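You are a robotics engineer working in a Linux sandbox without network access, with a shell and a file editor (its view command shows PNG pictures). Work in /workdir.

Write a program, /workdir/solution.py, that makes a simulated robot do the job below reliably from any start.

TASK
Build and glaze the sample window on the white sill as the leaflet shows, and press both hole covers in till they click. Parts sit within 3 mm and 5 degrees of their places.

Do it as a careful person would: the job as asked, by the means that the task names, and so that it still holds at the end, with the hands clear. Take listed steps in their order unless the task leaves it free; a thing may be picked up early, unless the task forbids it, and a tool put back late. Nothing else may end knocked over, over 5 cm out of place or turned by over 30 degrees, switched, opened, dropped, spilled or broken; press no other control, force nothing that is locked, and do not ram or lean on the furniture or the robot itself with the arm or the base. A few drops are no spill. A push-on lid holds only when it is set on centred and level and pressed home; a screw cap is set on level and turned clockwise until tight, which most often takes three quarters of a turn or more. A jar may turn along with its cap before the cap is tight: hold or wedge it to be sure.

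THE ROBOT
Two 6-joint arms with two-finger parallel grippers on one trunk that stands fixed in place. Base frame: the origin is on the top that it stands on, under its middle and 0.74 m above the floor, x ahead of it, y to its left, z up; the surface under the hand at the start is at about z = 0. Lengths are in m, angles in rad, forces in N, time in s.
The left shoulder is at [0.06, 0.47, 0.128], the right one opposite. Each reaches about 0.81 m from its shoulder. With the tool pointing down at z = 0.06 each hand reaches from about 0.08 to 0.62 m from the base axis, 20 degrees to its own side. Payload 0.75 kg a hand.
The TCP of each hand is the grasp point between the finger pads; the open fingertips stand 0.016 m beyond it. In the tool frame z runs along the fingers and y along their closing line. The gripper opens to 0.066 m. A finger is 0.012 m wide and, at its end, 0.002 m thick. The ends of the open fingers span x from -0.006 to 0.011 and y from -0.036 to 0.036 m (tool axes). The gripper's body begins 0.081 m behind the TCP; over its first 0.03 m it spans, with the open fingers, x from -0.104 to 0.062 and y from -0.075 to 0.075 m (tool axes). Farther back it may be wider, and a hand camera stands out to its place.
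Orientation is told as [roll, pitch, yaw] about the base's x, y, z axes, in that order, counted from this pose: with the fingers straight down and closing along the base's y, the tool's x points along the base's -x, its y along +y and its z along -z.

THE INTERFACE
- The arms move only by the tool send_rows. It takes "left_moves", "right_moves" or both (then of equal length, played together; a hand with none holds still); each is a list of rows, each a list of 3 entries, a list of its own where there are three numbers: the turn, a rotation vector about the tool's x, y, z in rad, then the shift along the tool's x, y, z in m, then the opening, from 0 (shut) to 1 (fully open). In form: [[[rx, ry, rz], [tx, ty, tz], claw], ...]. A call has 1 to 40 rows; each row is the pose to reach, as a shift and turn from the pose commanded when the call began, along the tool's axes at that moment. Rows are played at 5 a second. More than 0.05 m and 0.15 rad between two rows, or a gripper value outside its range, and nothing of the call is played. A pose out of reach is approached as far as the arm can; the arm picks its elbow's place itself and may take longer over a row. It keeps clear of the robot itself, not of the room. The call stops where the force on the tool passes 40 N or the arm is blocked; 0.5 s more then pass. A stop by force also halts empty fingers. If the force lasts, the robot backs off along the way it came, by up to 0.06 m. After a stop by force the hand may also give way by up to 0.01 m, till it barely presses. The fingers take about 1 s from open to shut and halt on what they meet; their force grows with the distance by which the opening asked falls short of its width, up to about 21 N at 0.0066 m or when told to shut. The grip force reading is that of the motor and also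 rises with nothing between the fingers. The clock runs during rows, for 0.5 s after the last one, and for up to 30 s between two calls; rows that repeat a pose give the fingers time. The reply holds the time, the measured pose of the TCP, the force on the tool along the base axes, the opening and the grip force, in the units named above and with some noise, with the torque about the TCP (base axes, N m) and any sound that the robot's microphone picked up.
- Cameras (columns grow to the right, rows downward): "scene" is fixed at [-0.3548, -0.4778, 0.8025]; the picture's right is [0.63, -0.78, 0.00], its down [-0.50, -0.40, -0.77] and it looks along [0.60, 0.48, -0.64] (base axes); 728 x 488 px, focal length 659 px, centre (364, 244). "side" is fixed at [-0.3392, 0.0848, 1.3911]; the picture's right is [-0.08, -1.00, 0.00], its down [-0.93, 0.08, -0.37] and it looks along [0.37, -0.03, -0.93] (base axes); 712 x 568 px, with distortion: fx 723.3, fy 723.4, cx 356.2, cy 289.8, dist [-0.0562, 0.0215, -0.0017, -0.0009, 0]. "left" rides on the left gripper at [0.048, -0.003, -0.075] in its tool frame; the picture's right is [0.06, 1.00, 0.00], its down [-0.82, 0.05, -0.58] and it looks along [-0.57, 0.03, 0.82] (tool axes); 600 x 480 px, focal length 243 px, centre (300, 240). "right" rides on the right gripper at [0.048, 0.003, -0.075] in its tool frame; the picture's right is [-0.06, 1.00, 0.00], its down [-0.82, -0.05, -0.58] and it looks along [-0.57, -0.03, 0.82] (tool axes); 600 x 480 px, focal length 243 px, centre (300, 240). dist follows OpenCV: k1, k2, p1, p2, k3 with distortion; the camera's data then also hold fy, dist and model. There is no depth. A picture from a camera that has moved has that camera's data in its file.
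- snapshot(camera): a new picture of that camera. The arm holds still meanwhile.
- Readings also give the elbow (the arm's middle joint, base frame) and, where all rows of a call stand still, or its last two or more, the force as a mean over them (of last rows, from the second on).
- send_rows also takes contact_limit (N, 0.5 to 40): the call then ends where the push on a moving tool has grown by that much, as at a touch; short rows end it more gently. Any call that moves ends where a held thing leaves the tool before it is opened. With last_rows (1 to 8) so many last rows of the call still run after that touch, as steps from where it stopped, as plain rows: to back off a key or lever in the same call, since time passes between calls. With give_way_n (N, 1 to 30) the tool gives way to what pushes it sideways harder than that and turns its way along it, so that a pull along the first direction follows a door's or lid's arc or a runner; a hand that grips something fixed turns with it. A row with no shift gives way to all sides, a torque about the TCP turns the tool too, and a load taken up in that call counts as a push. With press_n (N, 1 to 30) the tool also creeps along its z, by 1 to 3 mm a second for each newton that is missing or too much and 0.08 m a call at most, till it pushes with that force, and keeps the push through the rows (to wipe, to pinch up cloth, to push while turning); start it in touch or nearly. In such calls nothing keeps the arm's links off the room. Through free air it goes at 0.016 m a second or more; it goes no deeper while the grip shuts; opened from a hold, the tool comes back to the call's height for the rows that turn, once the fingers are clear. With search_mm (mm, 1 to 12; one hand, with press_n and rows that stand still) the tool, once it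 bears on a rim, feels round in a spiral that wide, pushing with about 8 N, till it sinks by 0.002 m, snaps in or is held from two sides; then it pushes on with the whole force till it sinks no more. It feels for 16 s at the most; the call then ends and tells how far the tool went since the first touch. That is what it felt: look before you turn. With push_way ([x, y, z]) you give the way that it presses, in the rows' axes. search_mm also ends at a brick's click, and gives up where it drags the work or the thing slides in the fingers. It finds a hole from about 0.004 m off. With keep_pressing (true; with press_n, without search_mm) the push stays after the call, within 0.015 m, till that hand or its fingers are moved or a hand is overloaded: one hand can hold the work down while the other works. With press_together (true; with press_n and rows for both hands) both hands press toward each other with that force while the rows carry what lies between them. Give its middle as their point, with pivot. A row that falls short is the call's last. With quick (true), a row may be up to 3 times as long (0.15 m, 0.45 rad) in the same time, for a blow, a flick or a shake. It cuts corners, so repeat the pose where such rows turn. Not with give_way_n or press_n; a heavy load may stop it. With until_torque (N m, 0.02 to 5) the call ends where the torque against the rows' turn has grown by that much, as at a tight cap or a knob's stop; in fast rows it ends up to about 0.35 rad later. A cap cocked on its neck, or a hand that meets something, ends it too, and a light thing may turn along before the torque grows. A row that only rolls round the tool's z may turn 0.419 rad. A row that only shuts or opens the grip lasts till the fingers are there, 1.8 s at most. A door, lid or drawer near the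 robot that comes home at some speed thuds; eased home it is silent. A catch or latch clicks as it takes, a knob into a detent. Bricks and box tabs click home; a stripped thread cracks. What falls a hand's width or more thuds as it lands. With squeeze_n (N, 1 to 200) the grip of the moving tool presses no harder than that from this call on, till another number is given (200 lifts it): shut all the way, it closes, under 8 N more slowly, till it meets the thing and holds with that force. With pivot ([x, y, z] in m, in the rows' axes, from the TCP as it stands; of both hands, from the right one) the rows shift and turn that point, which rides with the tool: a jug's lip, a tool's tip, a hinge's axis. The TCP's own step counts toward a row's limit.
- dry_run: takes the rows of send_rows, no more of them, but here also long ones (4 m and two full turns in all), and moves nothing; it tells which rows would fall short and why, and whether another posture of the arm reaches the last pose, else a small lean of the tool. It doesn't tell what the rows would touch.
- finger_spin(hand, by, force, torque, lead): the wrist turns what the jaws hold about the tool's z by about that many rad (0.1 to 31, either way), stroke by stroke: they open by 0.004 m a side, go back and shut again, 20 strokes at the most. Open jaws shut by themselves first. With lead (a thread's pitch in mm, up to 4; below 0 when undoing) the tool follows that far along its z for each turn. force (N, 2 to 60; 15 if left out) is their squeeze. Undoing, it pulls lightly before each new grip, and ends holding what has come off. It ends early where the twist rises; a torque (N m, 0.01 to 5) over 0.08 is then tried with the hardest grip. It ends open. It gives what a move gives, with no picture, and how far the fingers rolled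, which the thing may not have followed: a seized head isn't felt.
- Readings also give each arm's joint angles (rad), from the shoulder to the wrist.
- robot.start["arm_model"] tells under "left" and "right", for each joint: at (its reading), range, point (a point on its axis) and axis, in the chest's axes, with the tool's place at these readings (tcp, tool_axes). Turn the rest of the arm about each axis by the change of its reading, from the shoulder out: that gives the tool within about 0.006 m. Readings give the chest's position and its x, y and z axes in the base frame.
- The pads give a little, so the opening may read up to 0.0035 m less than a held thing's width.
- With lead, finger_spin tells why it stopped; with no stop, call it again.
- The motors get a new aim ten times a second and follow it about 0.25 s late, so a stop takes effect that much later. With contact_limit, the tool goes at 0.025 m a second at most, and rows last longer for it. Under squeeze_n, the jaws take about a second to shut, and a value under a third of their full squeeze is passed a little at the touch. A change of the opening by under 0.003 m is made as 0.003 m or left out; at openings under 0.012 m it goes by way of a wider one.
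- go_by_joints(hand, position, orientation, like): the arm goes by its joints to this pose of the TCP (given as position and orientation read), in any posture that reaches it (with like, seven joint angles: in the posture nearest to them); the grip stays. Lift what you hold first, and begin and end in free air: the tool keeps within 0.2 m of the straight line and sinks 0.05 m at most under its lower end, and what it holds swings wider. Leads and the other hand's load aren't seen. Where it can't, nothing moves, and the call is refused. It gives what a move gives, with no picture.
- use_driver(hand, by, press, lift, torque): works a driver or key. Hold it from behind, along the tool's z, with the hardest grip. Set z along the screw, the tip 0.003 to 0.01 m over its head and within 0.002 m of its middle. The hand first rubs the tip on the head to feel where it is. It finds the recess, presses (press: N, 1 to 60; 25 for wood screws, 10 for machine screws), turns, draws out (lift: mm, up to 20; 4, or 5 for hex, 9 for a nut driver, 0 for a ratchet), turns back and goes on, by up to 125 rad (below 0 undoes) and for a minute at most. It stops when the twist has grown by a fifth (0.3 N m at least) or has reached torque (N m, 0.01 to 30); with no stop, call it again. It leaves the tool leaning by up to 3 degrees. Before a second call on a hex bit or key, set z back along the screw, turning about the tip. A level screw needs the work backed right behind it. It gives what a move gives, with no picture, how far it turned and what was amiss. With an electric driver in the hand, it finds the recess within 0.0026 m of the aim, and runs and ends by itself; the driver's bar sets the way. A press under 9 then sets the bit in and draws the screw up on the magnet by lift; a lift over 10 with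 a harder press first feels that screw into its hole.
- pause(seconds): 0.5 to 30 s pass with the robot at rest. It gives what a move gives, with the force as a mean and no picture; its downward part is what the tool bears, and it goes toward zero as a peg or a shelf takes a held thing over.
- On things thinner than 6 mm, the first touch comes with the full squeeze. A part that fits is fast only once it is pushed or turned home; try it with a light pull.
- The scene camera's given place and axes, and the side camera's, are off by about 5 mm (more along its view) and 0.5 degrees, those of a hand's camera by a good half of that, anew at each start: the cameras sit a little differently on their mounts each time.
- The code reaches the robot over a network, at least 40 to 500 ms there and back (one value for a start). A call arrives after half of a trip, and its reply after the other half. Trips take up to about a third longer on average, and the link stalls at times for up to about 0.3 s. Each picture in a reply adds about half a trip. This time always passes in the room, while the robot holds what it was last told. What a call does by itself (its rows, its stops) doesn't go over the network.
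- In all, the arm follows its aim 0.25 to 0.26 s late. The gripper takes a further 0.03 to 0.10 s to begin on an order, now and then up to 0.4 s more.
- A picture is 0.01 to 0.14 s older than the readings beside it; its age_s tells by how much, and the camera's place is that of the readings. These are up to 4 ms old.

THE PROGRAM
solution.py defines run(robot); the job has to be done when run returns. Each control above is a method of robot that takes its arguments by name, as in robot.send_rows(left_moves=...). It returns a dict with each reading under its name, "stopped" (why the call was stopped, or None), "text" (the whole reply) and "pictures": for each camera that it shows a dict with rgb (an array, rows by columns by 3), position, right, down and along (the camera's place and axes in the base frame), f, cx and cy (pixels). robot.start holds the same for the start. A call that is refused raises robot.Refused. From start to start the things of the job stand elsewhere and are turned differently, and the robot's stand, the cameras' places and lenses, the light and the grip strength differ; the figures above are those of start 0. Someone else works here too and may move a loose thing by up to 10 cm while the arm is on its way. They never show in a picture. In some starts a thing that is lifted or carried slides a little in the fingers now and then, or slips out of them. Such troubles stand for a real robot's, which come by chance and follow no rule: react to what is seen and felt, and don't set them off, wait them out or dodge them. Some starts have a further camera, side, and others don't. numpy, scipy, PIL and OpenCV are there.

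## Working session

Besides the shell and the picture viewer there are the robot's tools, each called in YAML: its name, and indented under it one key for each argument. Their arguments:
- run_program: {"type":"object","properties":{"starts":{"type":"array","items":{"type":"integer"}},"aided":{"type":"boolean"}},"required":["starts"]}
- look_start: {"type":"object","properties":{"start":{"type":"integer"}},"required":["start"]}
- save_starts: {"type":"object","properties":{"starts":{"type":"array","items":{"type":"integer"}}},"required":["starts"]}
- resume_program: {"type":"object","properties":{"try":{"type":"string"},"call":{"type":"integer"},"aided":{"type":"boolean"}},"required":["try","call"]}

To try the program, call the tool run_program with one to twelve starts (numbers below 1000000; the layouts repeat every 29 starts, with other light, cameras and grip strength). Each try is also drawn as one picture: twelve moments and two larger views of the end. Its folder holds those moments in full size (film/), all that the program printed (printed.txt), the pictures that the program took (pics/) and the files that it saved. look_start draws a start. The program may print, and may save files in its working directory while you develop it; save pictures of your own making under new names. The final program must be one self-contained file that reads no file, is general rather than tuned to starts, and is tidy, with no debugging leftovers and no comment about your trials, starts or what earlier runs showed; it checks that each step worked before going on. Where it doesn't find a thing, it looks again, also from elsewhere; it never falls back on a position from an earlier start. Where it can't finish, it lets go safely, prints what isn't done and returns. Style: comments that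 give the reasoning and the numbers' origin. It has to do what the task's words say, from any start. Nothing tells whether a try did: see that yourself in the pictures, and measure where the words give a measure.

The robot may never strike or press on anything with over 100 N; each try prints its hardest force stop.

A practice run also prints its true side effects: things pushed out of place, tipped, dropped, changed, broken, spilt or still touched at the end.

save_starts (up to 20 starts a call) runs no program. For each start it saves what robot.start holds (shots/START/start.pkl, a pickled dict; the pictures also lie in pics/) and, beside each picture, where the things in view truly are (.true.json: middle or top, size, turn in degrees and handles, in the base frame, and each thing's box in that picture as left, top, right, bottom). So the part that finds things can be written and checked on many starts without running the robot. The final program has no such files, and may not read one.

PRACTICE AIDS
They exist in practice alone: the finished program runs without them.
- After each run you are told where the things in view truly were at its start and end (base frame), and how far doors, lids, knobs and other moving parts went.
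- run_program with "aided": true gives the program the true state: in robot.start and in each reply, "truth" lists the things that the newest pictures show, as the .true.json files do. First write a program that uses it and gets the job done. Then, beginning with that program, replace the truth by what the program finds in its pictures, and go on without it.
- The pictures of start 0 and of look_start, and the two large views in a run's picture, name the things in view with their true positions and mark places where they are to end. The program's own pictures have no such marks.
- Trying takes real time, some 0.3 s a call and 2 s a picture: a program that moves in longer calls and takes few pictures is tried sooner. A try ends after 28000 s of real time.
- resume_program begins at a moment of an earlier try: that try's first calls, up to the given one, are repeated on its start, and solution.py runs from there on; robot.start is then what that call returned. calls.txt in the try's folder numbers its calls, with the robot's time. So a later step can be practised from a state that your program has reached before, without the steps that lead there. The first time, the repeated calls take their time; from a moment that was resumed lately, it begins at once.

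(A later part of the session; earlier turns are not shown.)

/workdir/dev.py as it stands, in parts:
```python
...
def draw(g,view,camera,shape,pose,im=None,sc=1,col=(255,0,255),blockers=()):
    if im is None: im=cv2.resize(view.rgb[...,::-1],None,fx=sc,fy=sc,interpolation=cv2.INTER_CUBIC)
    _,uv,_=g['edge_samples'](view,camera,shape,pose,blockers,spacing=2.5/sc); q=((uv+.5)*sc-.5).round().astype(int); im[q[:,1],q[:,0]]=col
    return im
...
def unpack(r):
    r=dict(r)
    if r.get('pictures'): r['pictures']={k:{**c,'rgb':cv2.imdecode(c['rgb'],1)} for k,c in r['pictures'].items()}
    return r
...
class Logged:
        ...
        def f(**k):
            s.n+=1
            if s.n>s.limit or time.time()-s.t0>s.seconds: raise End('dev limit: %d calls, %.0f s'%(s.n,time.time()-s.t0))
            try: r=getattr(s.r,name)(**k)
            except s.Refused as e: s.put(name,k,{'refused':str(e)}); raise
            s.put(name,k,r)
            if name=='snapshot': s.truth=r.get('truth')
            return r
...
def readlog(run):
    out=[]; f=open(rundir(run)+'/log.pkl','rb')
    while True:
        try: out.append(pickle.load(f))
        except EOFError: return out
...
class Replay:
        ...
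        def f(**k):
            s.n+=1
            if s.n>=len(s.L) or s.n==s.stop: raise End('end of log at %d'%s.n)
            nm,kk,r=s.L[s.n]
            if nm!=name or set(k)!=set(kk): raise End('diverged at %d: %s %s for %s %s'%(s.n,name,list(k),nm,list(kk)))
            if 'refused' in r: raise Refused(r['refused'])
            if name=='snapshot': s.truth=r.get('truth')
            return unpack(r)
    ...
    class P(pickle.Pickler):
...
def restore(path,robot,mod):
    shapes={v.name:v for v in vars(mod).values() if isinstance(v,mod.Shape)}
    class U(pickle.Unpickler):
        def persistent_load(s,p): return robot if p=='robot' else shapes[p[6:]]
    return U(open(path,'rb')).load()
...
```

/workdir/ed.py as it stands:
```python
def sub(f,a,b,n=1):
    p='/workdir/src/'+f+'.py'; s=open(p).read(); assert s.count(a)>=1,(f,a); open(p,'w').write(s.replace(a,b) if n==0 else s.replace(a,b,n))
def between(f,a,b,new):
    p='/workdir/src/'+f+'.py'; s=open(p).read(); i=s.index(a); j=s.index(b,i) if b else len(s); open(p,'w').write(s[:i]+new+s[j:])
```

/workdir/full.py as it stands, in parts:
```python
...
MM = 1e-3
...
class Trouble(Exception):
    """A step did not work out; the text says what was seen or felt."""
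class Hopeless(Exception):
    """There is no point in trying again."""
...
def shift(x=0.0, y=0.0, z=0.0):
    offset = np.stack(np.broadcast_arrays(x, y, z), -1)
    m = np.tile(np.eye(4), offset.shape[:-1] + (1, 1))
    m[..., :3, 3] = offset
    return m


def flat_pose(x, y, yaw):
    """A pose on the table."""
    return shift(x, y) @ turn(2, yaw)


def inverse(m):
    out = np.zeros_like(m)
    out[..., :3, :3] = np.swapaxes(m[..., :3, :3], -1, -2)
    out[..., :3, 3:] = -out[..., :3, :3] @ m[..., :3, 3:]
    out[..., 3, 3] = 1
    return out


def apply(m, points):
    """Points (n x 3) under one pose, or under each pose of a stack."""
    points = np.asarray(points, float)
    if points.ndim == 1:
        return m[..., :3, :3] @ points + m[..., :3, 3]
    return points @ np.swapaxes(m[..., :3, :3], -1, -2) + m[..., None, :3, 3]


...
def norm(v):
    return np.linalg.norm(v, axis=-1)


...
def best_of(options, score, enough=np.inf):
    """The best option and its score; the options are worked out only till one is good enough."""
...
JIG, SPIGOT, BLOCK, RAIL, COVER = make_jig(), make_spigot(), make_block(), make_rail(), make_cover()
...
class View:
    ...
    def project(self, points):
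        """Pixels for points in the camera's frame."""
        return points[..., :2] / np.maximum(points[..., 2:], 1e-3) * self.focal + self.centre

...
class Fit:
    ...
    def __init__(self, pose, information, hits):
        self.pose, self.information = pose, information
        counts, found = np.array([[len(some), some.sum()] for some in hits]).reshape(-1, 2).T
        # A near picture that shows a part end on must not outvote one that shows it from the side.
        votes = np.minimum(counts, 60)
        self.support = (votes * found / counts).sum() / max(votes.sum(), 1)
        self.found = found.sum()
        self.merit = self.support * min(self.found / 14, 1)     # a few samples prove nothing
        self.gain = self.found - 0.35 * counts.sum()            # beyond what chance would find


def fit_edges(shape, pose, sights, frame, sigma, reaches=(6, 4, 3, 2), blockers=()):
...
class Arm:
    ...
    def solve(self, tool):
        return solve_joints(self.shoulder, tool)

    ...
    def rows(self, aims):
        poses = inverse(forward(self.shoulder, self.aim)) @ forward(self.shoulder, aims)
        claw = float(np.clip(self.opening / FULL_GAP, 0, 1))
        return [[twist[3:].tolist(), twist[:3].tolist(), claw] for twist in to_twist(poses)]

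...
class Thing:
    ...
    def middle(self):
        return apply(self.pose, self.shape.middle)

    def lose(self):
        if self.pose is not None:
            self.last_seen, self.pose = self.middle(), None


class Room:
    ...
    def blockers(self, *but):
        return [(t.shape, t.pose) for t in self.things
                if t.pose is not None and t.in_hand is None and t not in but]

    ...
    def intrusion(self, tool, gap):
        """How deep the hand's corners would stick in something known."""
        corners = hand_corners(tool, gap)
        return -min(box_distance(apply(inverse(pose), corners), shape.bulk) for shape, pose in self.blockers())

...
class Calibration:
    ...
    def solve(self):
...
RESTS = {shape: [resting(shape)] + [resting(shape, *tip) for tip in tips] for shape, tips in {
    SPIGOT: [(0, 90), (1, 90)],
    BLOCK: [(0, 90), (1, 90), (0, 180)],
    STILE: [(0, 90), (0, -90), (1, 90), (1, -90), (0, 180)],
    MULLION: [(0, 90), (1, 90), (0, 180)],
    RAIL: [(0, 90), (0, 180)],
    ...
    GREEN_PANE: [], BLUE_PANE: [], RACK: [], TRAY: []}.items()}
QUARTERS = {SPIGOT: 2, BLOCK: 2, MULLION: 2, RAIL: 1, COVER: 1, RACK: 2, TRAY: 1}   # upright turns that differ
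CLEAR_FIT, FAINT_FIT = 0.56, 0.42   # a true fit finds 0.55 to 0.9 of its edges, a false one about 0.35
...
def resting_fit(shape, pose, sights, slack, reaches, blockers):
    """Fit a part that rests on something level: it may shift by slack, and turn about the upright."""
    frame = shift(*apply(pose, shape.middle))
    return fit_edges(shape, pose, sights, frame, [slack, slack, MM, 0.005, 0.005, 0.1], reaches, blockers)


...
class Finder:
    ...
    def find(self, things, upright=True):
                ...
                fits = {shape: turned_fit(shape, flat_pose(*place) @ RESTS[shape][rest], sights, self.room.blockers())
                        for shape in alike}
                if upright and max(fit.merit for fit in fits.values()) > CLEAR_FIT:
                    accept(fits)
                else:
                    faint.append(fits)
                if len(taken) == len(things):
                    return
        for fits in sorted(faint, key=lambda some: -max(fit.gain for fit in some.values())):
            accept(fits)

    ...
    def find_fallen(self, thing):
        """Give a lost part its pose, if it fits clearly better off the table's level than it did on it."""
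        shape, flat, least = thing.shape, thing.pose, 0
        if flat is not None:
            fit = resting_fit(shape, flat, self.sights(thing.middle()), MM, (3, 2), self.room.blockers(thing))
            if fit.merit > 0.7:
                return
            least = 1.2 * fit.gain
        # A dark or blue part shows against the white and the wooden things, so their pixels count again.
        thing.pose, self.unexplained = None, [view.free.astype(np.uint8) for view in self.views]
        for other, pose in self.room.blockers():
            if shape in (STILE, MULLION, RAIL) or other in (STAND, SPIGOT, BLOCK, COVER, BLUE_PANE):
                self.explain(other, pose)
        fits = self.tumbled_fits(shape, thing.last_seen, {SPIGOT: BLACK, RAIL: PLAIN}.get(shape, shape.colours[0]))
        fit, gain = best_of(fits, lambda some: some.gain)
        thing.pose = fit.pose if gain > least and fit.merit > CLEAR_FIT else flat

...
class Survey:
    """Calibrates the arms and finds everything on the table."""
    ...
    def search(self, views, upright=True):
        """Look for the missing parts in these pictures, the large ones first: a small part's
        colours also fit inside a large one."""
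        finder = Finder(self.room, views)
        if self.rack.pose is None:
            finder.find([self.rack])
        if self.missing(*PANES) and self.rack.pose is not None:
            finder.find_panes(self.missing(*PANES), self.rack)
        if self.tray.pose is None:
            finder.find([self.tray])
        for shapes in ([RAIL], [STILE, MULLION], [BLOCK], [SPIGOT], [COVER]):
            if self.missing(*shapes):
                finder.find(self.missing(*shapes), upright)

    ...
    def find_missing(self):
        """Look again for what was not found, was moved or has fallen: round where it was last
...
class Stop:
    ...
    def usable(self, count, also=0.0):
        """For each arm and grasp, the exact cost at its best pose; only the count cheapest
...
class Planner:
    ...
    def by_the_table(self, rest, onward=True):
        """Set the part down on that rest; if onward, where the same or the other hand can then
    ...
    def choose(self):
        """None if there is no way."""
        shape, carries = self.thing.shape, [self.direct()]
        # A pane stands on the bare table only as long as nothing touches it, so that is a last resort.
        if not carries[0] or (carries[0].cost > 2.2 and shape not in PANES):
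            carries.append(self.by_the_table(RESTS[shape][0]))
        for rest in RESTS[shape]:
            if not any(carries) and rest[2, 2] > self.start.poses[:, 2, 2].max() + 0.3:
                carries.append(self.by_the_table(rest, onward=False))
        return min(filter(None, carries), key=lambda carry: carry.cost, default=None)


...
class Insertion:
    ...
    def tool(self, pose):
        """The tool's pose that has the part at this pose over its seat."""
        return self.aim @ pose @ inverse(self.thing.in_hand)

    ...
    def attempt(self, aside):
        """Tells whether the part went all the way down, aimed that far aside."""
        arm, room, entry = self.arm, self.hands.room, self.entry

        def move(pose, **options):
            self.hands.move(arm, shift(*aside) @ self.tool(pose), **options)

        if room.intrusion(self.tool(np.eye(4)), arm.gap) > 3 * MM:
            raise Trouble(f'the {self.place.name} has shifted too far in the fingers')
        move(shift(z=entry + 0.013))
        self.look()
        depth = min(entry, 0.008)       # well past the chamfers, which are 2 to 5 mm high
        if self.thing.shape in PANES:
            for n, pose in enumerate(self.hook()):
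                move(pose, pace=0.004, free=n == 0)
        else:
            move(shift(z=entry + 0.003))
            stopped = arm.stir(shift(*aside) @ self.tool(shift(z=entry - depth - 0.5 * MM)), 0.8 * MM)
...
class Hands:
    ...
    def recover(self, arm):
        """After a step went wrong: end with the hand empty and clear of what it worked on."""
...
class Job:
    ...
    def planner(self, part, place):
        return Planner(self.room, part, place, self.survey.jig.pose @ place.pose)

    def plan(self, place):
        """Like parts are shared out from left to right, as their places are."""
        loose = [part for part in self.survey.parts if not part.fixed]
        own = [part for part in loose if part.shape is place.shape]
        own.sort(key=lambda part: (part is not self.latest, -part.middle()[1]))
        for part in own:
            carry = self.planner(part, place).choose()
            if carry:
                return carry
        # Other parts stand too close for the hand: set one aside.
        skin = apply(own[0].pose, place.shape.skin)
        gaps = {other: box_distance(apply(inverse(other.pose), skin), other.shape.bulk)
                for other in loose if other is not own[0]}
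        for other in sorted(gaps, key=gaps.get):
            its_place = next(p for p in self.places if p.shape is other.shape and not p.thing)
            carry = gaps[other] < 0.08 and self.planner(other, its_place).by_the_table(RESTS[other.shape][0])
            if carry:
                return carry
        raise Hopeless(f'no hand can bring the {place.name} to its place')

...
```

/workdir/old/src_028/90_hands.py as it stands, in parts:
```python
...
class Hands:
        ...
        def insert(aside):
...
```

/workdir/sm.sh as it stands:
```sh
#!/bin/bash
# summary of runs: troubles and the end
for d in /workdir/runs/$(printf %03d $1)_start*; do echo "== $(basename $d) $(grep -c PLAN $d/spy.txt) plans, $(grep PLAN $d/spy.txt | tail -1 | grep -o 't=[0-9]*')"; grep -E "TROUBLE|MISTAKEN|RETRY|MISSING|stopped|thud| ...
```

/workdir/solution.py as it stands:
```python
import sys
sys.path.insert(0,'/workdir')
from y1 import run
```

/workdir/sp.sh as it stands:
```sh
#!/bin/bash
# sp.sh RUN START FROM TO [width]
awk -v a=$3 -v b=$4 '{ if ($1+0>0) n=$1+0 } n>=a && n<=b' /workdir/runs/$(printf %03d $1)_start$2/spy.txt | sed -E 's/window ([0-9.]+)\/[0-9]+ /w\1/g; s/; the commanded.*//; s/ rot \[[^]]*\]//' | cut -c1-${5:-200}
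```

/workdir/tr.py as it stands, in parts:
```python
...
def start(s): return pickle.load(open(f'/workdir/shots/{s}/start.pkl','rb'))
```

```bash
cd /workdir && awk '/PLAN blue pane/{f=1} f' runs/032_start7/spy.txt | cut -c1-230 | head -60
```

```text
412 PLAN blue pane left from [424. 366.  56.] tilt -30/-30 w 6 pad [0.0 0.0 62.0] cost 1.6 direct (0s, t=457)
  413 r to [ 338. -452.  287.]  
  414 l to [423. 388. 124.]  
  415 _loose blue p 0.85/132 [-0.2 0.9 0.6 -0.1 0.2 0.0] 
  416 l dz -22.3 miss [-0.5 -1.0 0.4] rot [0.3 -0.4 -0.0] Fz 4  
  417 l dz -12.6 miss [0.3 0.1 1.2] rot [0.1 0.2 0.1] Fz 5  
  418 l dz -9.8 miss [0.8 0.3 0.6] rot [0.1 0.2 -0.1] Fz 4  
  419 _loose blue p 0.87/139 [0.1 0.1 0.1 0.1 -0.2 0.0] 
  421 grip 0.0 -> 5.7 moved [0.1 0.3 -0.1] 
  422 l dz 35.0 miss [-0.1 0.4 -0.6] rot [0.1 -0.1 -0.1] Fz -2  
  423 l to [345. -60. 249.]  
  424 r to [203. -92. 207.]  
  426 held window 0.84/322 [-0.0 0.6 0.9] window 0.70/529 [-2.4 -0.5 0.2] blue p 0.61/186 [2.4 -0.3 6.7 -2.1 -1.0 0.4] slid [14.9 22.3 -1.0] AT [14.6 5.5 105.8 -0.5 -3.1 -0.0] TRUE [11  6 98] t3
  427 l dz 8.3 miss [5.8 2.2 -3.2] rot [0.2 -0.4 -0.3] Fz -6  
  429 held window 0.75/258 [-1.5 -2.5 -0.0] window 0.80/608 [0.3 -0.6 -1.2] blue p 0.66/221 [0.8 -0.9 0.5 -0.8 -0.2 0.1] slid [0.9 -0.0 -0.2] AT [4.7 5.8 111.6 0.1 0.4 -0.3] TRUE [-12  -4 105] t2
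  430 l dz 2.6 miss [-11.5 -6.3 4.3] rot [-0.6 1.3 0.6] Fz 7  
  431 l dz -17.3 miss [-5.0 -1.4 2.3] rot [-0.3 0.2 -0.2] Fz 6  
  432 l dz -2.3 miss [-6.0 -2.3 2.2] rot [-0.3 0.1 -0.2] Fz 4  
  433 l dz -15.1 miss [0.6 -0.6 6.0] rot [-1.0 -0.1 0.1] Fz -6  
  435 held window 0.85/286 [0.1 -0.2 -1.9] window 0.75/543 [-0.2 -0.5 -0.4] blue p 0.77/299 [-3.0 0.2 3.0 0.7 -0.0 0.2] slid [2.3 10.2 -13.0] AT [-2.1 -24.6 88.2 -13.9 1.4 0.4] TRUE [ -1 -13  86] t14
435 RETRY blue pane [-2.5 -24.5 88.2 -13.9 1.4 0.3]
  435 l dz 33.1 miss [0.0 0.0 -33.1] rot [0.0 0.0 0.0] Fz -6  out of reach
435 TROUBLE out of reach
  truth [0.34, -0.082, 0.178] yaw -89.0 tilt 14 [0.113, 0.244]
  436 l to [429.  66. 240.] heard=thud stopped in row 9 (left hand): the held thing left the tool; the commanded pose is now the measured one
436 TROUBLE stopped in row 9 (left hand): the held thing left the tool; the commanded pose is now the measured one
  truth [0.34, -0.082, 0.178] yaw -89.0 tilt 14 [0.113, 0.244]
  437 r to [ 338. -454.  285.]  
  438 l to [417.  94. 175.]  
  440 l to [401.  95. 174.]  
  442 l to [405.  84. 187.]  
443 search 3 views 0s: blue pa MISSING
  444 l to [341. 450. 288.]  
  445 r to [385.  30. 184.]  
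  447 r to [382.   8. 167.]  
  449 r to [403.  17. 187.]  
450 search 6 views 0s: blue pa MISSING
  451 r to [ 339. -452.  290.]  
  452 l to [111. 103. 216.]  
  454 l to [ 48. 265. 213.]  
  457 l to [215. 259. 215.]  
  459 l to [410. 141. 214.]  
  461 l to [516. 365. 209.]  
  463 l to [310. 449. 215.]  
  465 l to [366. 367. 216.]  
  467 l to [341. 450. 283.]  
  468 r to [ 113. -105.  222.]  
  470 r to [  48. -220.  212.]  
  473 r to [ 216. -253.  220.]  
  475 r to [ 412. -133.  218.]  
  477 r to [ 518. -361.  211.]  
  479 r to [ 309. -446.  223.]  
  481 r to [ 358. -363.  219.]  
482 search 20 views 0s: blue pa MISSING
  483 r to [ 340. -450.  284.]  
  484 l to [ 88.  92. 215.]  
  486 l to [ 44. 255. 212.]  
  488 l to [216. 285. 214.]  
  490 l to [421. 163. 211.]  
  492 l to [517. 393. 205.]  
```

```bash
cd /workdir && awk '/PLAN left hole cover/{f=1} f' runs/032_start28/spy.txt | grep -vE " dz | to \[" | cut -c1-230 | head -60
```

```text
465 PLAN left hole cover right from [  96. -233.   10.] tilt -0/-0 w 21 pad [0.0 0.0 14.0] cost 2.0 [150. -30.] (2s, t=528)
  468 _loose hole c 0.91/20 [-1.9 0.8 -0.4 -0.0 -0.0 -0.3] 
  472 _loose hole c 0.89/39 [-0.4 0.0 -0.3 0.0 0.0 -0.6] 
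  474 grip 0.0 -> 19.2 moved [-0.0 -0.6 -0.2] 
  478 held hole c 0.96/23 [0.1 -0.1 0.1 0.0 0.0 -0.0] slid [0.1 0.1 0.0]
  483 grip 34.2 -> 34.3 moved [0.2 0.4 0.0] 
  485 _loose hole c 0.86/19 [-0.5 0.6 0.2 -0.0 -0.0 -0.2] 
485 PLAN left hole cover left from [150. -29.   8.] tilt -0/-0 w 21 pad [0.0 0.0 14.0] cost 0.5 direct (1s, t=550)
  488 _loose hole c 0.84/28 [1.6 -0.5 -0.2 -0.0 0.0 0.6] 
  492 _loose hole c 0.11/5 [-0.6 -0.3 0.1 0.0 -0.0 -0.0] 
492 TROUBLE the hole cover is not where it was
499 search 3 views 2s: hole co [ 87 -50  11] up-0.0
499 fallen 5s same
559 PLAN left hole cover right from [  79. -353.   10.] tilt 15/15 w 21 pad [0.0 0.0 14.0] cost 2.6 [150.  90.] (14s, t=592)
  561 _loose hole c 0.94/33 [-0.8 2.7 -0.6 -0.0 0.0 -0.7] 
  565 _loose hole c 0.89/38 [-0.3 0.2 -0.9 0.0 -0.0 -1.4] 
  567 grip 0.0 -> 19.2 moved [0.3 -0.1 -0.7] 
  570 held hole c 0.81/20 [-0.4 0.1 0.7 0.0 -0.2 0.0] slid [-0.6 0.6 -0.2]
  575 grip 34.2 -> 34.3 moved [0.6 1.1 0.6] 
  577 _loose hole c 0.98/33 [0.6 1.8 0.3 -0.0 -0.0 -0.1] 
577 PLAN left hole cover left from [151.  92.   8.] tilt -0/-0 w 21 pad [0.0 0.0 14.0] cost 0.5 direct (1s, t=610)
  580 _loose hole c 0.86/33 [0.2 -0.1 -0.3 -0.0 0.0 -0.9] 
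  584 _loose hole c 0.85/37 [0.0 0.3 0.3 -0.0 0.0 -1.5] 
  586 grip 0.0 -> 19.2 moved [-0.0 -0.1 -0.1] 
  589 held window 0.82/637 [0.2 0.0 -0.4] hole c 0.93/22 [-0.1 0.0 -0.3 -0.0 -0.1 -0.0] slid [-0.1 -0.3 -0.1] AT [-0.0 -4.5 38.1 -0.4 -0.2 -1.0] TRUE [ 0 -4 36] t0
  591 held window 0.81/643 [-0.1 0.1 -0.4] hole c 0.92/22 [0.1 0.0 -0.2 -0.0 -0.1 -0.0] slid [0.1 -0.2 -0.1] AT [-0.8 -1.4 17.7 -0.0 -0.1 0.2] TRUE [-1  0 16] t0
  593 l stir miss [-0.1 -0.2 1.5] Fz 1  
  594 held window 0.83/658 [0.3 -0.1 0.2] hole c 0.97/23 [-0.0 -0.0 0.0 -0.0 -0.0 -0.0] slid [-0.0 0.0 -0.0] AT [-0.5 0.0 0.3 -0.1 -0.2 -0.2] TRUE [ 0  0 -1] t0
  596 held window 0.83/657 [0.3 -0.1 0.3] hole c 0.97/23 [-0.0 0.1 0.1 -0.0 -0.0 -0.0] slid [-0.0 0.1 -0.0] AT [-0.4 0.0 0.1 -0.1 -0.2 -0.2] TRUE [ 0  0 -1] t0
  598 grip 32.2 -> 32.2 moved [-0.2 -0.4 0.1] 
  600 seated window 0.85/645 [0.4 -0.3 0.1] hole c 0.94/34 [0.3 -0.0 -0.5 -0.0 0.0 -0.0] 
  602 grip 0.0 -> 0.0 moved [0.2 0.1 0.5] 
  truth [0.292, 0.248, 0.168] yaw -140.0 tilt 0 [0.16, 0.176]
609 TROUBLE! Hopeless('no hand can bring the right hole cover to its place') 
```

```bash
cd /workdir && cat > /tmp/j.py <<'EOF'
import sys; sys.path.insert(0,'/workdir')
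import dev,numpy as np
L=dev.readlog('/workdir/runs/032_start7')
for n in range(423,437):
    nm,k,r=L[n]
    if 'left_joint angles' in r: print(n,nm,np.array(r['left_joint angles'])[[0,1,3,4,5,6]].round(3).tolist(), r['text'][:150].replace('\n',' ') if 'reach' in r['text'] else '')
EOF
python /tmp/j.py; grep -h -B0 "TROUBLE.*left the tool" runs/0[12]*/spy.txt runs/03*/spy.txt | wc -l; for f in runs/02[3-9]*/spy.txt runs/03*/spy.txt; do awk -v f=$f '/PLAN/{p=$3" "$4" "$5; n++} /TROUBLE.*left the tool/{print f, n, p}' $f; done
```

```text
423 send_rows [1.0, 0.661, 0.586, 0.246, 1.414, -0.529] 
424 send_rows [1.0, 0.667, 0.578, 0.246, 1.417, -0.525] 
427 send_rows [1.0, 0.798, 0.307, 0.274, 1.585, -0.471] 
430 send_rows [1.005, 0.569, 0.749, 0.342, 1.283, -0.52] 
431 send_rows [0.997, 0.543, 0.841, 0.346, 1.222, -0.574] 
432 send_rows [0.995, 0.529, 0.869, 0.349, 1.21, -0.579] 
433 send_rows [1.012, 0.67, 0.618, 0.274, 1.386, -0.51] 
436 send_rows [0.757, 0.593, 0.682, 0.209, 1.616, -0.757] 
13
runs/026_start7/spy.txt 1 left spigot left
runs/028_start0/spy.txt 13 blue pane left
runs/028_start8/spy.txt 9 left stile left
runs/031_start22/spy.txt 1 left spigot right
runs/031_start24/spy.txt 1 left spigot left
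runs/032_start27/spy.txt 3 middle spigot right
runs/032_start7/spy.txt 14 blue pane left
```

```bash
cd /workdir && ls runs/032_start28/*.pkl | tail -4; cat > /tmp/j.py <<'EOF'
import sys; sys.path.insert(0,'/workdir')
import dev,full,time,numpy as np
from full import *
class Yes(dev.Still):
    def dry_run(s,**k): return {'text':''}
r=Yes(dev.unpack(dev.readlog('/workdir/runs/032_start28')[0][2]))
import glob
job=dev.restore(sorted(glob.glob('/workdir/runs/032_start28/s*.pkl'))[-1],r,full)
t=[p for p in job.survey.parts if not p.fixed][0]; print(t.pose)
pl=job.places[-1]
for name,pose in (('seen',t.pose),('true',flat_pose(.085,-.050,0)@RESTS[COVER][0])):
    t.pose=pose; P=job.planner(t,pl); u=P.start.usable(50); print(name,np.isfinite(P.start.rough).sum(1),np.isfinite(u).sum(1),u.min(1))
    c=P.choose(); print(c and (c.arm.side,c.cost,c.place))
EOF
OMP_NUM_THREADS=1 python /tmp/j.py; ls runs/032_start28/pics | sed -n '1,400p' | tail -25
```

```text
runs/032_start28/s485.pkl
runs/032_start28/s492.pkl
runs/032_start28/s577.pkl
runs/032_start28/s609.pkl
[[ 0.51 -0.   -0.86  0.09]
 [-0.86 -0.   -0.51 -0.05]
 [ 0.    1.   -0.    0.01]
 [ 0.    0.    0.    1.  ]]
seen [66 84] [17 17] [1.39 1.39]
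None
true [56 56] [24 26] [0.16 0.16]
('right', np.float64(0.746885561279474), <full.Place object at 0x7fc3c590c600>)
543_right.png
606_right.json
606_right.png
610_right.json
610_right.png
615_right.json
615_right.png
622_right.json
622_right.png
625_left.json
625_left.png
630_left.json
630_left.png
635_left.json
635_left.png
637_left.json
637_left.png
640_left.json
640_left.png
642_left.json
642_left.png
646_left.json
646_left.png
649_left.json
649_left.png
```

```bash
cd /workdir && cat > /tmp/j.py <<'EOF'
import sys; sys.path.insert(0,'/workdir')
import dev,full,time,numpy as np,cv2
from full import *
r=dev.Replay('/workdir/runs/032_start28',n=492)
job=dev.restore('/workdir/runs/032_start28/s492.pkl',r,full)
V=[]; old=Survey.search
def s(self,views,upright=True): V[:]=views; return old(self,views,upright)
Survey.search=s
for a in job.room.arms: job.hands.recover(a)
job.survey.find_missing()
t=job.latest; rows=[]
for pose in (t.pose,flat_pose(.086,-.050,0)@RESTS[COVER][0]):
    S=[(v,v.pose) for v in V]; f=resting_fit(COVER,pose,S,4*MM,(7,5,3,2,2),job.room.blockers(t)); print(f.merit,f.gain,f.found,f.pose[:3,3])
    row=[]
    for v in V:
        im=dev.draw(vars(full),v,v.pose,COVER,f.pose,sc=5,blockers=job.room.blockers(t)); u=(v.project(apply(inverse(v.pose),t.middle()))*5).astype(int); row.append(cv2.getRectSubPix(im,(330,330),tuple(map(float,u))))
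    rows.append(np.hstack(row))
cv2.imwrite('v/a.png',np.vstack(rows))
EOF
OMP_NUM_THREADS=1 python /tmp/j.py
```

```text
0.6498209997993382 32.98030997792719 71.48030997792719 [ 0.09 -0.05  0.01]
0.9257800832719439 33.971024913044694 54.62102491304469 [ 0.09 -0.05  0.  ]
```

View /workdir/v/a.png

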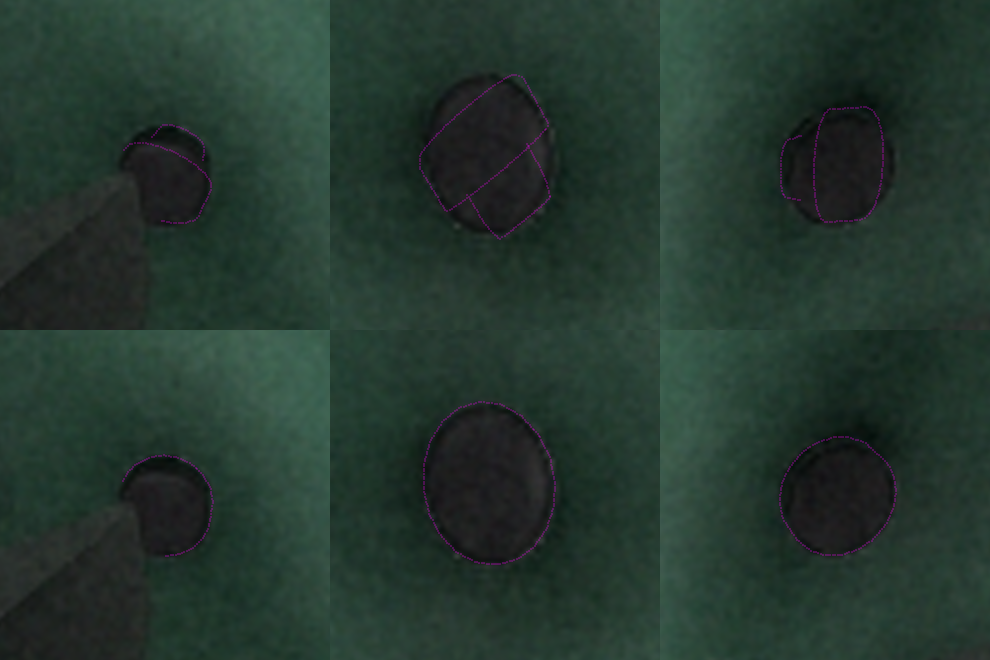

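```bash
cd /workdir && ./sp.sh 32 27 350 392 210; echo; ./sp.sh 32 28 155 172 210
```

```text
  350 _loose settin 0.92/109 [-0.7 0.3 1.4 0.0 -0.0 0.2] 
  351 l dz -29.1 miss [-0.9 -1.4 0.2] Fz 5  
  352 l dz -14.1 miss [1.0 -0.7 0.1] Fz 5  
  353 l dz -10.0 miss [1.2 -0.2 -0.5] Fz 4  
  354 _loose settin 0.85/127 [-0.3 0.6 0.6 -0.0 -0.0 -0.0] 
  356 grip 0.0 -> 25.0 moved [-0.1 0.3 -0.7] 
  357 l dz 15.0 miss [0.4 -1.0 -2.8] Fz -7  
  358 l to [240. -58. 103.]  
  359 held w0.84[0.1 0.3 0.5] settin 0.90/98 [-0.3 -0.1 -0.1 0.0 -0.0 -0.1] slid [-0.3 -0.0 -0.0] AT [1.6 -1.6 45.8 -1.2 -0.5 0.1] TRUE [ 2 -1 45] t1
359 INTRUSION 0.8
  360 l dz -27.8 miss [0.1 0.1 -0.5] Fz 4  
  361 held w0.82[0.3 0.0 0.4] settin 0.90/99 [0.1 -0.1 -0.1 0.0 0.1 -0.1] slid [0.1 -0.1 0.1] AT [-0.1 0.3 17.6 -0.2 0.3 -0.0] TRUE [ 0  0 15] t0
  362 l dz -9.6 miss [0.2 0.1 -0.2] Fz 4  
  363 l stir miss [1.6 -0.7 6.4] Fz 4  
  364 held w0.80[0.0 0.3 0.8] settin 0.90/99 [-0.1 -0.1 0.1 0.0 -0.1 -0.1] slid [-0.0 0.1 -0.1] AT [2.0 -1.0 5.4 -0.3 -0.3 0.2] TRUE [ 2 -1  5] t1
364 RETRY setting block 4 [2.0 -1.0 5.4 -0.3 -0.3 0.2]
  365 l dz 19.6 miss [-0.2 0.2 -0.9] Fz -7  
  366 held w0.84[0.3 -0.1 0.4] settin 0.89/97 [0.0 -0.1 -0.0 0.0 -0.1 -0.0] slid [0.0 -0.0 -0.1] AT [1.5 -0.3 24.6 -0.3 -0.4 0.2] TRUE [ 2  0 24] t1
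366 INTRUSION 0.9
  367 l dz -6.6 miss [-0.3 0.5 0.9] Fz 5  
  368 held w0.82[0.4 0.1 0.5] settin 0.90/98 [0.0 -0.1 -0.0 -0.0 0.0 -0.0] slid [0.0 -0.0 0.0] AT [-0.4 0.4 18.8 -0.1 0.1 0.1] TRUE [ 0  0 18] t0
  369 l dz -10.8 miss [0.1 -0.4 0.2] Fz 4  
  370 l stir miss [2.2 -1.1 6.3] Fz 6  
  371 held w0.80[0.3 0.0 0.5] settin 0.89/97 [-0.0 0.0 0.0 -0.0 0.0 0.0] slid [-0.0 0.0 0.0] AT [2.4 -0.9 5.8 -0.6 -0.5 0.0] TRUE [ 3 -1  5] t1
371 RETRY setting block 4 [2.4 -0.9 5.8 -0.6 -0.5 0.0]
  372 l dz 19.2 miss [0.6 1.0 -2.6] Fz -8  
  373 held w0.84[0.3 -0.1 0.5] settin 0.90/98 [-0.0 -0.1 0.0 -0.0 -0.1 0.0] slid [-0.0 0.0 -0.1] AT [3.2 0.2 22.4 -0.5 -0.7 0.3] TRUE [ 3  0 23] t1
373 INTRUSION 0.8
  374 l dz -4.4 miss [-0.1 0.2 0.3] Fz -1  
  375 held w0.83[0.1 0.1 0.4] settin 0.90/98 [0.0 -0.1 -0.0 0.0 0.1 -0.0] slid [0.0 -0.0 0.1] AT [1.5 0.1 18.4 0.0 0.1 0.2] TRUE [ 2  0 17] t0
  376 l dz -10.4 miss [0.4 -0.7 -0.8] Fz 4  
  377 l stir miss [1.5 -0.9 6.3] Fz 0  
  378 held w0.79[0.3 0.2 0.3] settin 0.90/98 [-0.1 -0.1 0.1 0.0 -0.1 -0.0] slid [-0.1 0.1 -0.1] AT [2.9 -1.0 5.9 -0.6 -0.6 -0.2] TRUE [ 3 -1  5] t1
378 RETRY setting block 4 [2.9 -1.0 5.9 -0.6 -0.6 -0.2]
  379 l dz 19.1 miss [-0.1 -0.2 -1.1] Fz -7  
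  380 held w0.83[0.2 0.1 0.5] settin 0.90/98 [0.0 -0.1 -0.0 -0.0 -0.1 0.0] slid [0.0 -0.0 -0.1] AT [2.9 -1.0 23.7 -0.5 -0.5 -0.3] TRUE [ 3 -1 24] t1
380 INTRUSION 0.7
  381 l dz -5.7 miss [2.7 -0.4 0.6] Fz 4  
  382 held w0.83[0.2 0.0 0.7] settin 0.88/96 [0.0 -0.1 -0.0 -0.0 0.0 -0.0] slid [0.0 -0.1 0.0] AT [1.2 -0.3 18.5 -0.5 -0.1 -0.2] TRUE [ 1  0 17] t0
  383 l dz -10.5 miss [0.4 -0.8 -0.2] Fz 4  
  384 l stir miss [0.8 0.5 1.3] Fz -1  
  385 held w0.79[0.1 0.2 0.6] settin 0.89/81 [-0.3 -0.1 0.4 0.0 -0.3 -0.0] slid [-0.3 0.4 -0.3] AT [-0.3 0.3 0.6 0.0 -0.5 -0.0] TRUE [-1  0  0] t0
  386 l dz -2.6 miss [1.2 0.3 2.6] Fz 3  
  387 held w0.79[0.3 0.1 0.8] settin 0.92/84 [-0.2 -0.1 0.3 0.0 -0.2 0.0] slid [-0.2 0.3 -0.2] AT [-0.1 0.5 0.1 -0.3 -0.5 -0.0] TRUE [-1  0  0] t0
  389 grip 29.5 -> 29.3 moved [0.0 -0.3 0.1] 
  390 l dz 44.6 miss [-0.0 1.5 0.6] Fz -6  
  391 seated w0.85[0.2 0.1 0.3] settin 0.87/94 [-0.2 0.4 0.5 -0.0 -0.3 0.0] 
  truth [0.241, -0.056, 0.044] yaw 90.0 tilt 0 [0.035, 0.053]
391 PLAN left stile left from [  59. -108.   53.] tilt -7/-8 w 36 pad [0.0 0.0 66.0] cost 1.3 direct (0s, t=454)
  392 l to [  55. -102.  135.]  

  156 grip 0.0 -> 24.8 moved [0.1 -0.0 -0.2] 
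  157 l dz 15.0 miss [0.7 0.3 -0.1] Fz -7  
  158 l to [301. 197.  96.]  
  159 held w0.86[-0.2 -0.1 0.6] settin 0.81/91 [-0.3 -0.1 0.4 -0.1 0.1 0.2] slid [-0.3 0.4 0.1] AT [1.7 3.1 36.1 0.2 -0.6 0.2] TRUE [ 0  3 34] t1
  160 l dz -18.1 miss [0.1 -0.6 0.1] Fz 4  
  161 held w0.85[-0.2 0.0 0.5] settin 0.86/96 [-0.1 -0.1 0.1 -0.1 -0.0 0.3] slid [-0.1 0.1 -0.0] AT [-0.0 -0.7 18.2 0.2 -0.3 -0.3] TRUE [-2 -1 15] t0
  162 l dz -10.2 miss [-1.3 -0.7 -0.1] Fz 3  
  163 l stir miss [2.3 -2.1 6.6] Fz 4  
  164 held w0.83[-0.3 0.1 0.9] settin 0.89/84 [-0.3 -0.1 0.4 -0.1 -0.4 0.2] slid [-0.3 0.4 -0.4] AT [1.9 -2.2 5.4 -0.6 0.3 0.4] TRUE [ 2 -2  4] t1
164 RETRY setting block 1 [2.0 -2.2 5.4 -0.6 0.3 0.4]
  165 l dz 19.6 miss [2.4 -0.9 0.3] Fz -7  
  166 held w0.85[-0.1 0.1 0.7] settin 0.87/97 [0.2 -0.2 -0.3 -0.1 0.2 0.3] slid [0.2 -0.3 0.2] AT [4.5 -3.0 25.7 -0.9 0.1 0.3] TRUE [ 4 -3 24] t1
  167 l dz -7.7 miss [1.4 0.2 0.4] Fz 4  
  168 held w0.84[-0.2 0.2 0.7] settin 0.86/97 [0.0 -0.1 -0.0 -0.1 0.0 0.3] slid [0.0 -0.0 0.0] AT [1.4 0.1 18.4 -0.1 0.1 0.2] TRUE [ 0  0 16] t0
  169 l dz -10.4 miss [0.5 0.3 -0.6] Fz 3  
  170 l stir miss [0.1 -0.9 1.2] Fz 2  
  171 held w0.83[-0.4 0.3 0.9] settin 0.84/80 [-0.2 -0.1 0.3 -0.1 -0.3 0.2] slid [-0.2 0.3 -0.3] AT [-0.0 -1.0 0.3 -0.2 0.2 0.2] TRUE [-1 -1 -1] t0
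  172 l dz -2.3 miss [0.1 -0.9 2.3] Fz 11  
```

```bash
cd /workdir && cat > st2.py <<'EOF'
import glob,re,sys,collections,numpy as np
C=collections.Counter(); N=collections.Counter(); ok=[]
for f in sorted(sum((glob.glob('/workdir/runs/%03d_*/spy.txt'%int(a)) for a in sys.argv[2:]),[])):
    L=open(f).read().split('\n'); first=True
    for i,l in enumerate(L):
        if 'PLAN' in l: kind=re.search('spigot|block|stile|mullion|pane|rail|cover',l).group(0); first=True
        m=re.search(r'\d+ ([lr]) to \[(.*?)\]',l)
        if m: side=m.group(1); pos=np.array(m.group(2).split(),float)[:2]-[60,470 if side=='l' else -470]; P={**globals().get('P',{}),side:pos}
        m=re.search(r'(\d+) ([lr]) stir miss \[(.*?)\] Fz (\S+)',l)
        if m:
            pos=P[m.group(2)]; u=pos/np.linalg.norm(pos); v=np.array([-u[1],u[0]]); R=np.array([u,v])
            miss=np.array(m.group(3).split(),float); bad=any('RETRY' in x for x in L[i+1:i+4])
            pre=np.array(re.search(r'miss \[(.*?)\]',L[i-1]).group(1).split(),float)
            if first: N[kind]+=1; C[kind]+=bad
            if bad and sys.argv[1]=='v': print(f[14:25],m.group(1),kind,m.group(2),'first' if first else 'again','reach %.0f'%np.linalg.norm(pos),'pre',(R@pre[:2]).round(1),pre[2],'end',(R@miss[:2]).round(1),miss[2],'Fz',m.group(4))
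            if not bad: ok.append(np.r_[R@miss[:2],miss[2]])
            first=False
print({k:'%d/%d'%(C[k],N[k]) for k in N}); print(np.mean(ok,0).round(2),np.std(ok,0).round(2))
EOF
python st2.py v 30 31 32
```

```text
030_start18 202 block l first reach 429 pre [0.7 0.6] 0.3 end [0.8 1.1] 5.0 Fz 4
030_start18 209 block l again reach 429 pre [0.1 0.2] -0.0 end [0.4 0.4] 4.9 Fz 5
030_start18 216 block l again reach 429 pre [0.4 0.7] 0.8 end [-0.1 -1.2] 5.6 Fz 3
030_start18 223 block l again reach 429 pre [-0.4 -0.7] -1.0 end [0.7 0.8] 4.4 Fz 4
030_start18 230 block l again reach 429 pre [ 0.7 -0.7] -0.0 end [ 0.8 -0.3] 4.7 Fz 5
030_start18 237 block l again reach 429 pre [0.5 0. ] 0.6 end [ 2.  -0.3] 6.9 Fz 7
030_start18 244 block l again reach 429 pre [-0.6  0.2] -0.3 end [ 1.6 -1.5] 6.3 Fz 7
030_start18 251 block l again reach 429 pre [ 1.3 -0.4] 0.3 end [ 1.2 -0.5] 6.4 Fz 1
031_start20 210 block r first reach 459 pre [-0.2  0.1] -0.3 end [4.4 1.1] 5.8 Fz 2
031_start21 367 stile l first reach 384 pre [ 0.2 -0.1] -0.2 end [ 6.  -3.6] 7.9 Fz 4
031_start22 191 spigot r first reach 497 pre [-0.4  1.2] 0.5 end [2.2 0.6] 7.1 Fz 7
031_start22 285 block l first reach 501 pre [0.1 0.2] 0.3 end [2.5 1.2] 5.9 Fz 7
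031_start22 316 block r first reach 463 pre [1.1 0.1] 1.6 end [ 2.7 -1. ] 6.1 Fz 4
031_start22 345 block r first reach 397 pre [-0.5  1. ] 0.2 end [3.  1.2] 6.1 Fz 8
031_start23 317 stile r first reach 422 pre [0.1 0.1] -0.4 end [ 3.7 -0.2] 8.9 Fz 5
031_start23 324 stile r again reach 422 pre [ 0.9 -0.9] 1.7 end [ 4.2 -0.5] 8.8 Fz 10
031_start23 331 stile r again reach 422 pre [1.1 0.2] -0.2 end [3.2 0.3] 8.8 Fz 3
031_start23 338 stile r again reach 422 pre [ 0.2 -0.4] 0.7 end [3.9 0.9] 9.3 Fz 9
031_start23 345 stile r again reach 422 pre [0.3 1. ] 0.8 end [ 2.7 -0.1] 8.9 Fz 4
031_start23 352 stile r again reach 422 pre [-0.1  0.2] 1.1 end [3.5 0.5] 9.2 Fz 3
031_start23 359 stile r again reach 422 pre [ 0.6 -1.7] 1.6 end [6.6 2.4] 12.7 Fz 10
031_start23 366 stile r again reach 422 pre [-0.2 -0.1] 1.1 end [6.  3.3] 11.7 Fz 11
031_start24 144 spigot r first reach 589 pre [1.4 0.4] 1.8 end [ 0.7 -0.8] 6.2 Fz 7
032_start1/ 173 spigot r first reach 421 pre [0.3 1.5] -0.4 end [5.2 1.3] 8.6 Fz 7
032_start1/ 247 block l first reach 583 pre [-0.3 -0.6] 1.1 end [-0.4 -0.1] 3.4 Fz -5
032_start1/ 277 block r first reach 464 pre [ 0.3 -1. ] 0.7 end [0.4 0.1] 4.6 Fz 5
032_start12 72 spigot r first reach 634 pre [ 0.4 -2.1] 3.1 end [ 0.4 -0.8] 6.5 Fz -1
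032_start12 217 block l first reach 572 pre [0.5 1.1] 0.1 end [1.5 1. ] 4.8 Fz 4
032_start2/ 72 spigot r first reach 653 pre [-0.4 -0.6] 0.9 end [ 0.4 -1.6] 8.4 Fz 0
032_start2/ 150 block l first reach 431 pre [-0.2 -0.5] -0.4 end [2.7 1. ] 4.9 Fz 2
032_start2/ 265 stile r first reach 652 pre [ 0.2 -0.9] -0.5 end [ 1. -1.] 6.0 Fz -6
032_start27 140 spigot r first reach 566 pre [ 0.6 -0.9] -0.1 end [0.1 1.4] 6.4 Fz 4
032_start27 363 block l first reach 558 pre [-0.   0.2] -0.2 end [1.2 1.3] 6.4 Fz 4
032_start27 370 block l again reach 558 pre [ 0.4 -0. ] 0.2 end [1.8 1.7] 6.3 Fz 6
032_start27 377 block l again reach 558 pre [0.8 0.2] -0.8 end [1.3 1.1] 6.3 Fz 0
032_start28 72 spigot l first reach 328 pre [0.1 0.1] 0.3 end [ 0.6 -0.1] 5.7 Fz 12
032_start28 163 block l first reach 364 pre [-0.3 -1.4] -0.1 end [3.1 0.3] 6.6 Fz 4
032_start28 220 block l first reach 513 pre [0.9 0.1] 0.4 end [3.2 1.1] 5.6 Fz 4
032_start28 249 block l first reach 578 pre [-0.3  0.3] -0.2 end [2.2 2.2] 6.4 Fz 2
032_start28 256 block l again reach 578 pre [-0.3  0.9] -0.1 end [ 0.7 -0.4] 4.4 Fz -1
032_start7/ 95 spigot r first reach 565 pre [-0.7 -0.3] -3.1 end [ 0.4 -0.3] 6.6 Fz -3
032_start7/ 132 spigot r first reach 413 pre [-0.4  0.9] -1.1 end [1.1 0.1] 6.0 Fz 6
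{'spigot': '9/60', 'block': '13/81', 'stile': '3/41', 'mullion': '0/20', 'rail': '0/19', 'cover': '0/37'}
[ 0.17 -0.06  0.41] [0.56 0.47 1.31]
```

```bash
cd /workdir && cat > st3.py <<'EOF'
import glob,re,sys,numpy as np
for f in sorted(sum((glob.glob('/workdir/runs/%03d_*/spy.txt'%int(a)) for a in sys.argv[1:]),[])):
    n=0; out=[]
    for l in open(f):
        if 'PLAN' in l: kind=re.search('spigot|block|stile|mullion|pane|rail|cover',l).group(0); first=True; n+=1
        m=re.search(r'slid \[(.*?)\]',l)
        if m and first:
            first=False; s=np.array(m.group(1).split(),float)
            if np.hypot(s[0],s[1])>2.5 or abs(s[2])>3: out.append('%d:%s%s'%(n,kind,s.round().astype(int).tolist()))
    if out: print(f[14:25],' '.join(out))
EOF
python st3.py 28 29 30 31 32; grep -A3 -B8 "TROUBLE.*left the tool" runs/028_start0/spy.txt | cut -c1-220; grep -m3 -E "PLAN.*block|RETRY" runs/030_start18/spy.txt | cut -c1-200;  ./sm.sh 30 | head -20
```

```text
028_start0/ 8:stile[4, 12, 0] 14:pane[-2, 6, 0]
028_start10 11:mullion[0, 4, 0] 13:pane[-1, 4, 1]
028_start14 14:pane[3, 1, -1]
028_start15 14:rail[-3, 0, 0]
028_start2/ 13:pane[3, 2, 0] 14:pane[-4, 6, 1]
028_start5/ 3:spigot[0, 4, -1]
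028_start8/ 6:block[0, 3, -4] 15:pane[10, 20, -1] 18:cover[1, 4, 0]
030_start16 9:stile[2, 3, 2] 12:pane[2, 4, 0] 13:pane[-3, 1, 0]
030_start17 16:pane[-4, 3, 0]
030_start5/ 2:spigot[-1, 3, 1] 4:block[-1, 2, 4] 6:block[1, 1, 5] 13:pane[1, 6, 0]
031_start20 12:pane[-4, 4, 0] 13:pane[-1, 3, 2] 14:rail[-3, 0, 1]
031_start21 2:spigot[0, 15, 2] 4:spigot[0, 3, -1] 14:pane[-1, 4, 0]
031_start22 4:spigot[0, 3, 0] 12:pane[0, 22, -1] 13:pane[0, 6, 3]
031_start23 2:spigot[1, 4, 0] 9:block[-1, 1, 4] 10:stile[1, 3, 2] 16:pane[1, 4, 0]
031_start24 2:spigot[1, 0, 4] 15:pane[-2, 6, 0]
031_start25 12:pane[2, 2, -1] 13:pane[-3, 2, 0]
032_start0/ 8:stile[1, 4, -3] 9:stile[0, 4, 2]
032_start1/ 2:spigot[2, 7, -3] 12:pane[1, 4, -1] 14:rail[-2, 0, 0] 15:cover[-1, 5, 0]
032_start12 17:rail[-3, 1, 0]
032_start23 13:pane[1, 3, 0]
032_start27 13:mullion[1, 4, 0] 14:pane[2, 2, 0] 15:pane[1, 6, 0]
032_start28 13:pane[-3, 1, -1]
032_start7/ 6:block[0, 1, 3] 9:stile[1, 2, 2] 10:stile[0, 4, -2] 13:pane[0, 6, 0] 14:pane[15, 22, -1]
  389 _loose blue p 0.82/177 [-0.3 -1.0 -0.6 -0.1 -0.2 -0.1] 
  390 l dz -25.0 miss [-0.5 -2.3 -0.4] rot [-0.3 0.1 -0.6] Fz 4  
  391 l dz -13.1 miss [0.1 -0.8 0.0] rot [-0.0 0.2 -0.3] Fz 4  
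  392 l dz -9.7 miss [-0.1 -1.0 0.4] rot [0.0 0.1 -0.2] Fz 4  
  393 _loose blue p 0.87/300 [-0.4 2.5 1.9 -0.1 0.4 -0.2] 
  395 grip 0.0 -> 5.8 moved [0.0 0.0 -0.3] 
  396 l dz 35.0 miss [-1.6 0.1 -2.8] rot [0.1 0.4 -0.0] Fz -9  
  397 l to [381. 408. 210.]  stopped in row 5 (left hand): the held thing left the tool; the commanded pose is now the measured one
397 TROUBLE stopped in row 5 (left hand): the held thing left the tool; the commanded pose is now the measured one
  398 l to [391. 422. 187.]  
  400 l to [373. 423. 190.]  
  402 l to [379. 410. 190.]  
164 PLAN setting block 1 left from [463. 313.  11.] tilt -8/-8 w 26 pad [0.0 -5.5 13.0] cost 1.5 direct (1s, t=189)
187 PLAN setting block 2 left from [529. 310.  10.] tilt 15/15 w 26 pad [0.0 -5.5 13.0] cost 2.0 direct (1s, t=216)
203 RETRY setting block 2 [0.7 -0.3 3.8 -0.2 0.2 0.3]
== 030_start16 18 plans, t=725
509 TROUBLE the hole cover is not where it was
== 030_start17 19 plans, t=722
== 030_start18 19 plans, t=737
203 RETRY setting block 2 [0.7 -0.3 3.8 -0.2 0.2 0.3]
210 RETRY setting block 2 [0.4 0.0 3.7 -0.3 -0.4 0.2]
217 RETRY setting block 2 [0.7 -0.9 4.2 -0.4 -0.3 -0.2]
224 RETRY setting block 2 [-0.5 -0.0 3.6 -0.2 -0.1 0.3]
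231 RETRY setting block 2 [0.3 0.5 4.0 -0.1 -0.1 0.3]
238 RETRY setting block 2 [0.7 -3.1 5.7 -0.8 -0.5 -0.2]
245 RETRY setting block 2 [2.8 -1.7 5.1 -0.5 -0.6 0.5]
252 RETRY setting block 2 [-3.6 -0.3 5.4 -0.6 0.1 0.4]
== 030_start5 17 plans, t=617
```

```bash
cd /workdir && cat > /tmp/e.py <<'EOF'
import sys; sys.path.insert(0,'/workdir')
from ed import *
sub('90_hands','''        if room.intrusion(self.tool(np.eye(4)), arm.gap) > 3 * MM:
            raise Trouble(f'the {self.place.name} has shifted too far in the fingers')
''','''        # A part that has slid may ask the fingers into the window, or the elbow to go straight.
        elbow = arm.solve(self.tool(shift(z=entry + 0.013)))[2]
        if room.intrusion(self.tool(np.eye(4)), arm.gap) > 3 * MM or not elbow > JOINT_LOW[2] - 0.05:
            raise Trouble(f'the {self.place.name} has shifted too far in the fingers')
''')
sub('30_vision','''        self.gain = self.found - 0.35 * counts.sum()            # beyond what chance would find
''','''        self.gain = self.found - 0.35 * counts.sum()            # beyond what chance would find
        self.worth = self.gain * self.merit                     # for poses that show unlike outlines
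''')
sub('65_find',"key=lambda some: -max(fit.gain for fit in some.values())","key=lambda some: -max(fit.worth for fit in some.values())")
sub('65_find',"least = 1.2 * fit.gain","least = 1.2 * fit.worth")
sub('65_find','''        fit, gain = best_of(fits, lambda some: some.gain)
        thing.pose = fit.pose if gain > least and''','''        fit, worth = best_of(fits, lambda some: some.worth)
        thing.pose = fit.pose if worth > least and''')
sub('80_plan','''        for rest in RESTS[shape]:
            if not any(carries) and rest[2, 2] > self.start.poses[:, 2, 2].max() + 0.3:
                carries.append(self.by_the_table(rest, onward=False))
''','''        # Else bring a fallen part nearer to upright, or at least to where there is room to do so.
        upright = self.start.poses[:, 2, 2].max()
        for rest in sorted(RESTS[shape], key=lambda pose: -pose[2, 2]):
            if not any(carries) and upright < 0.9 and rest[2, 2] > upright - 0.3:
                carries.append(self.by_the_table(rest, onward=False))
''')
sub('95_job','''        raise Hopeless(f'no hand can bring the {place.name} to its place')''','''        own[0].lose()       # it may lie otherwise than it seemed to
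        raise Trouble('no hand can bring it to its place')''')
sub('70_survey','''for shapes in ([RAIL], [STILE, MULLION], [BLOCK], [SPIGOT], [COVER]):''','''for shapes in ([BLUE_PANE], [RAIL], [STILE, MULLION], [BLOCK], [SPIGOT], [COVER]):''')
sub('65_find',"QUARTERS = {SPIGOT: 2, BLOCK: 2, MULLION: 2, RAIL: 1, COVER: 1, RACK: 2, TRAY: 1}   # upright turns that differ",
"# How many of an upright part's quarter turns have to be told apart.\nQUARTERS = {SPIGOT: 2, BLOCK: 2, MULLION: 2, RAIL: 1, COVER: 1, BLUE_PANE: 1, RACK: 2, TRAY: 1}")
EOF
python /tmp/e.py; ls runs/028_start0/film | head -20
```

```text
00_0s.png
01_33s.png
02_77s.png
03_113s.png
04_153s.png
05_199s.png
06_284s.png
07_358s.png
08_444s.png
09_550s.png
10_752s.png
11_870s.png
```

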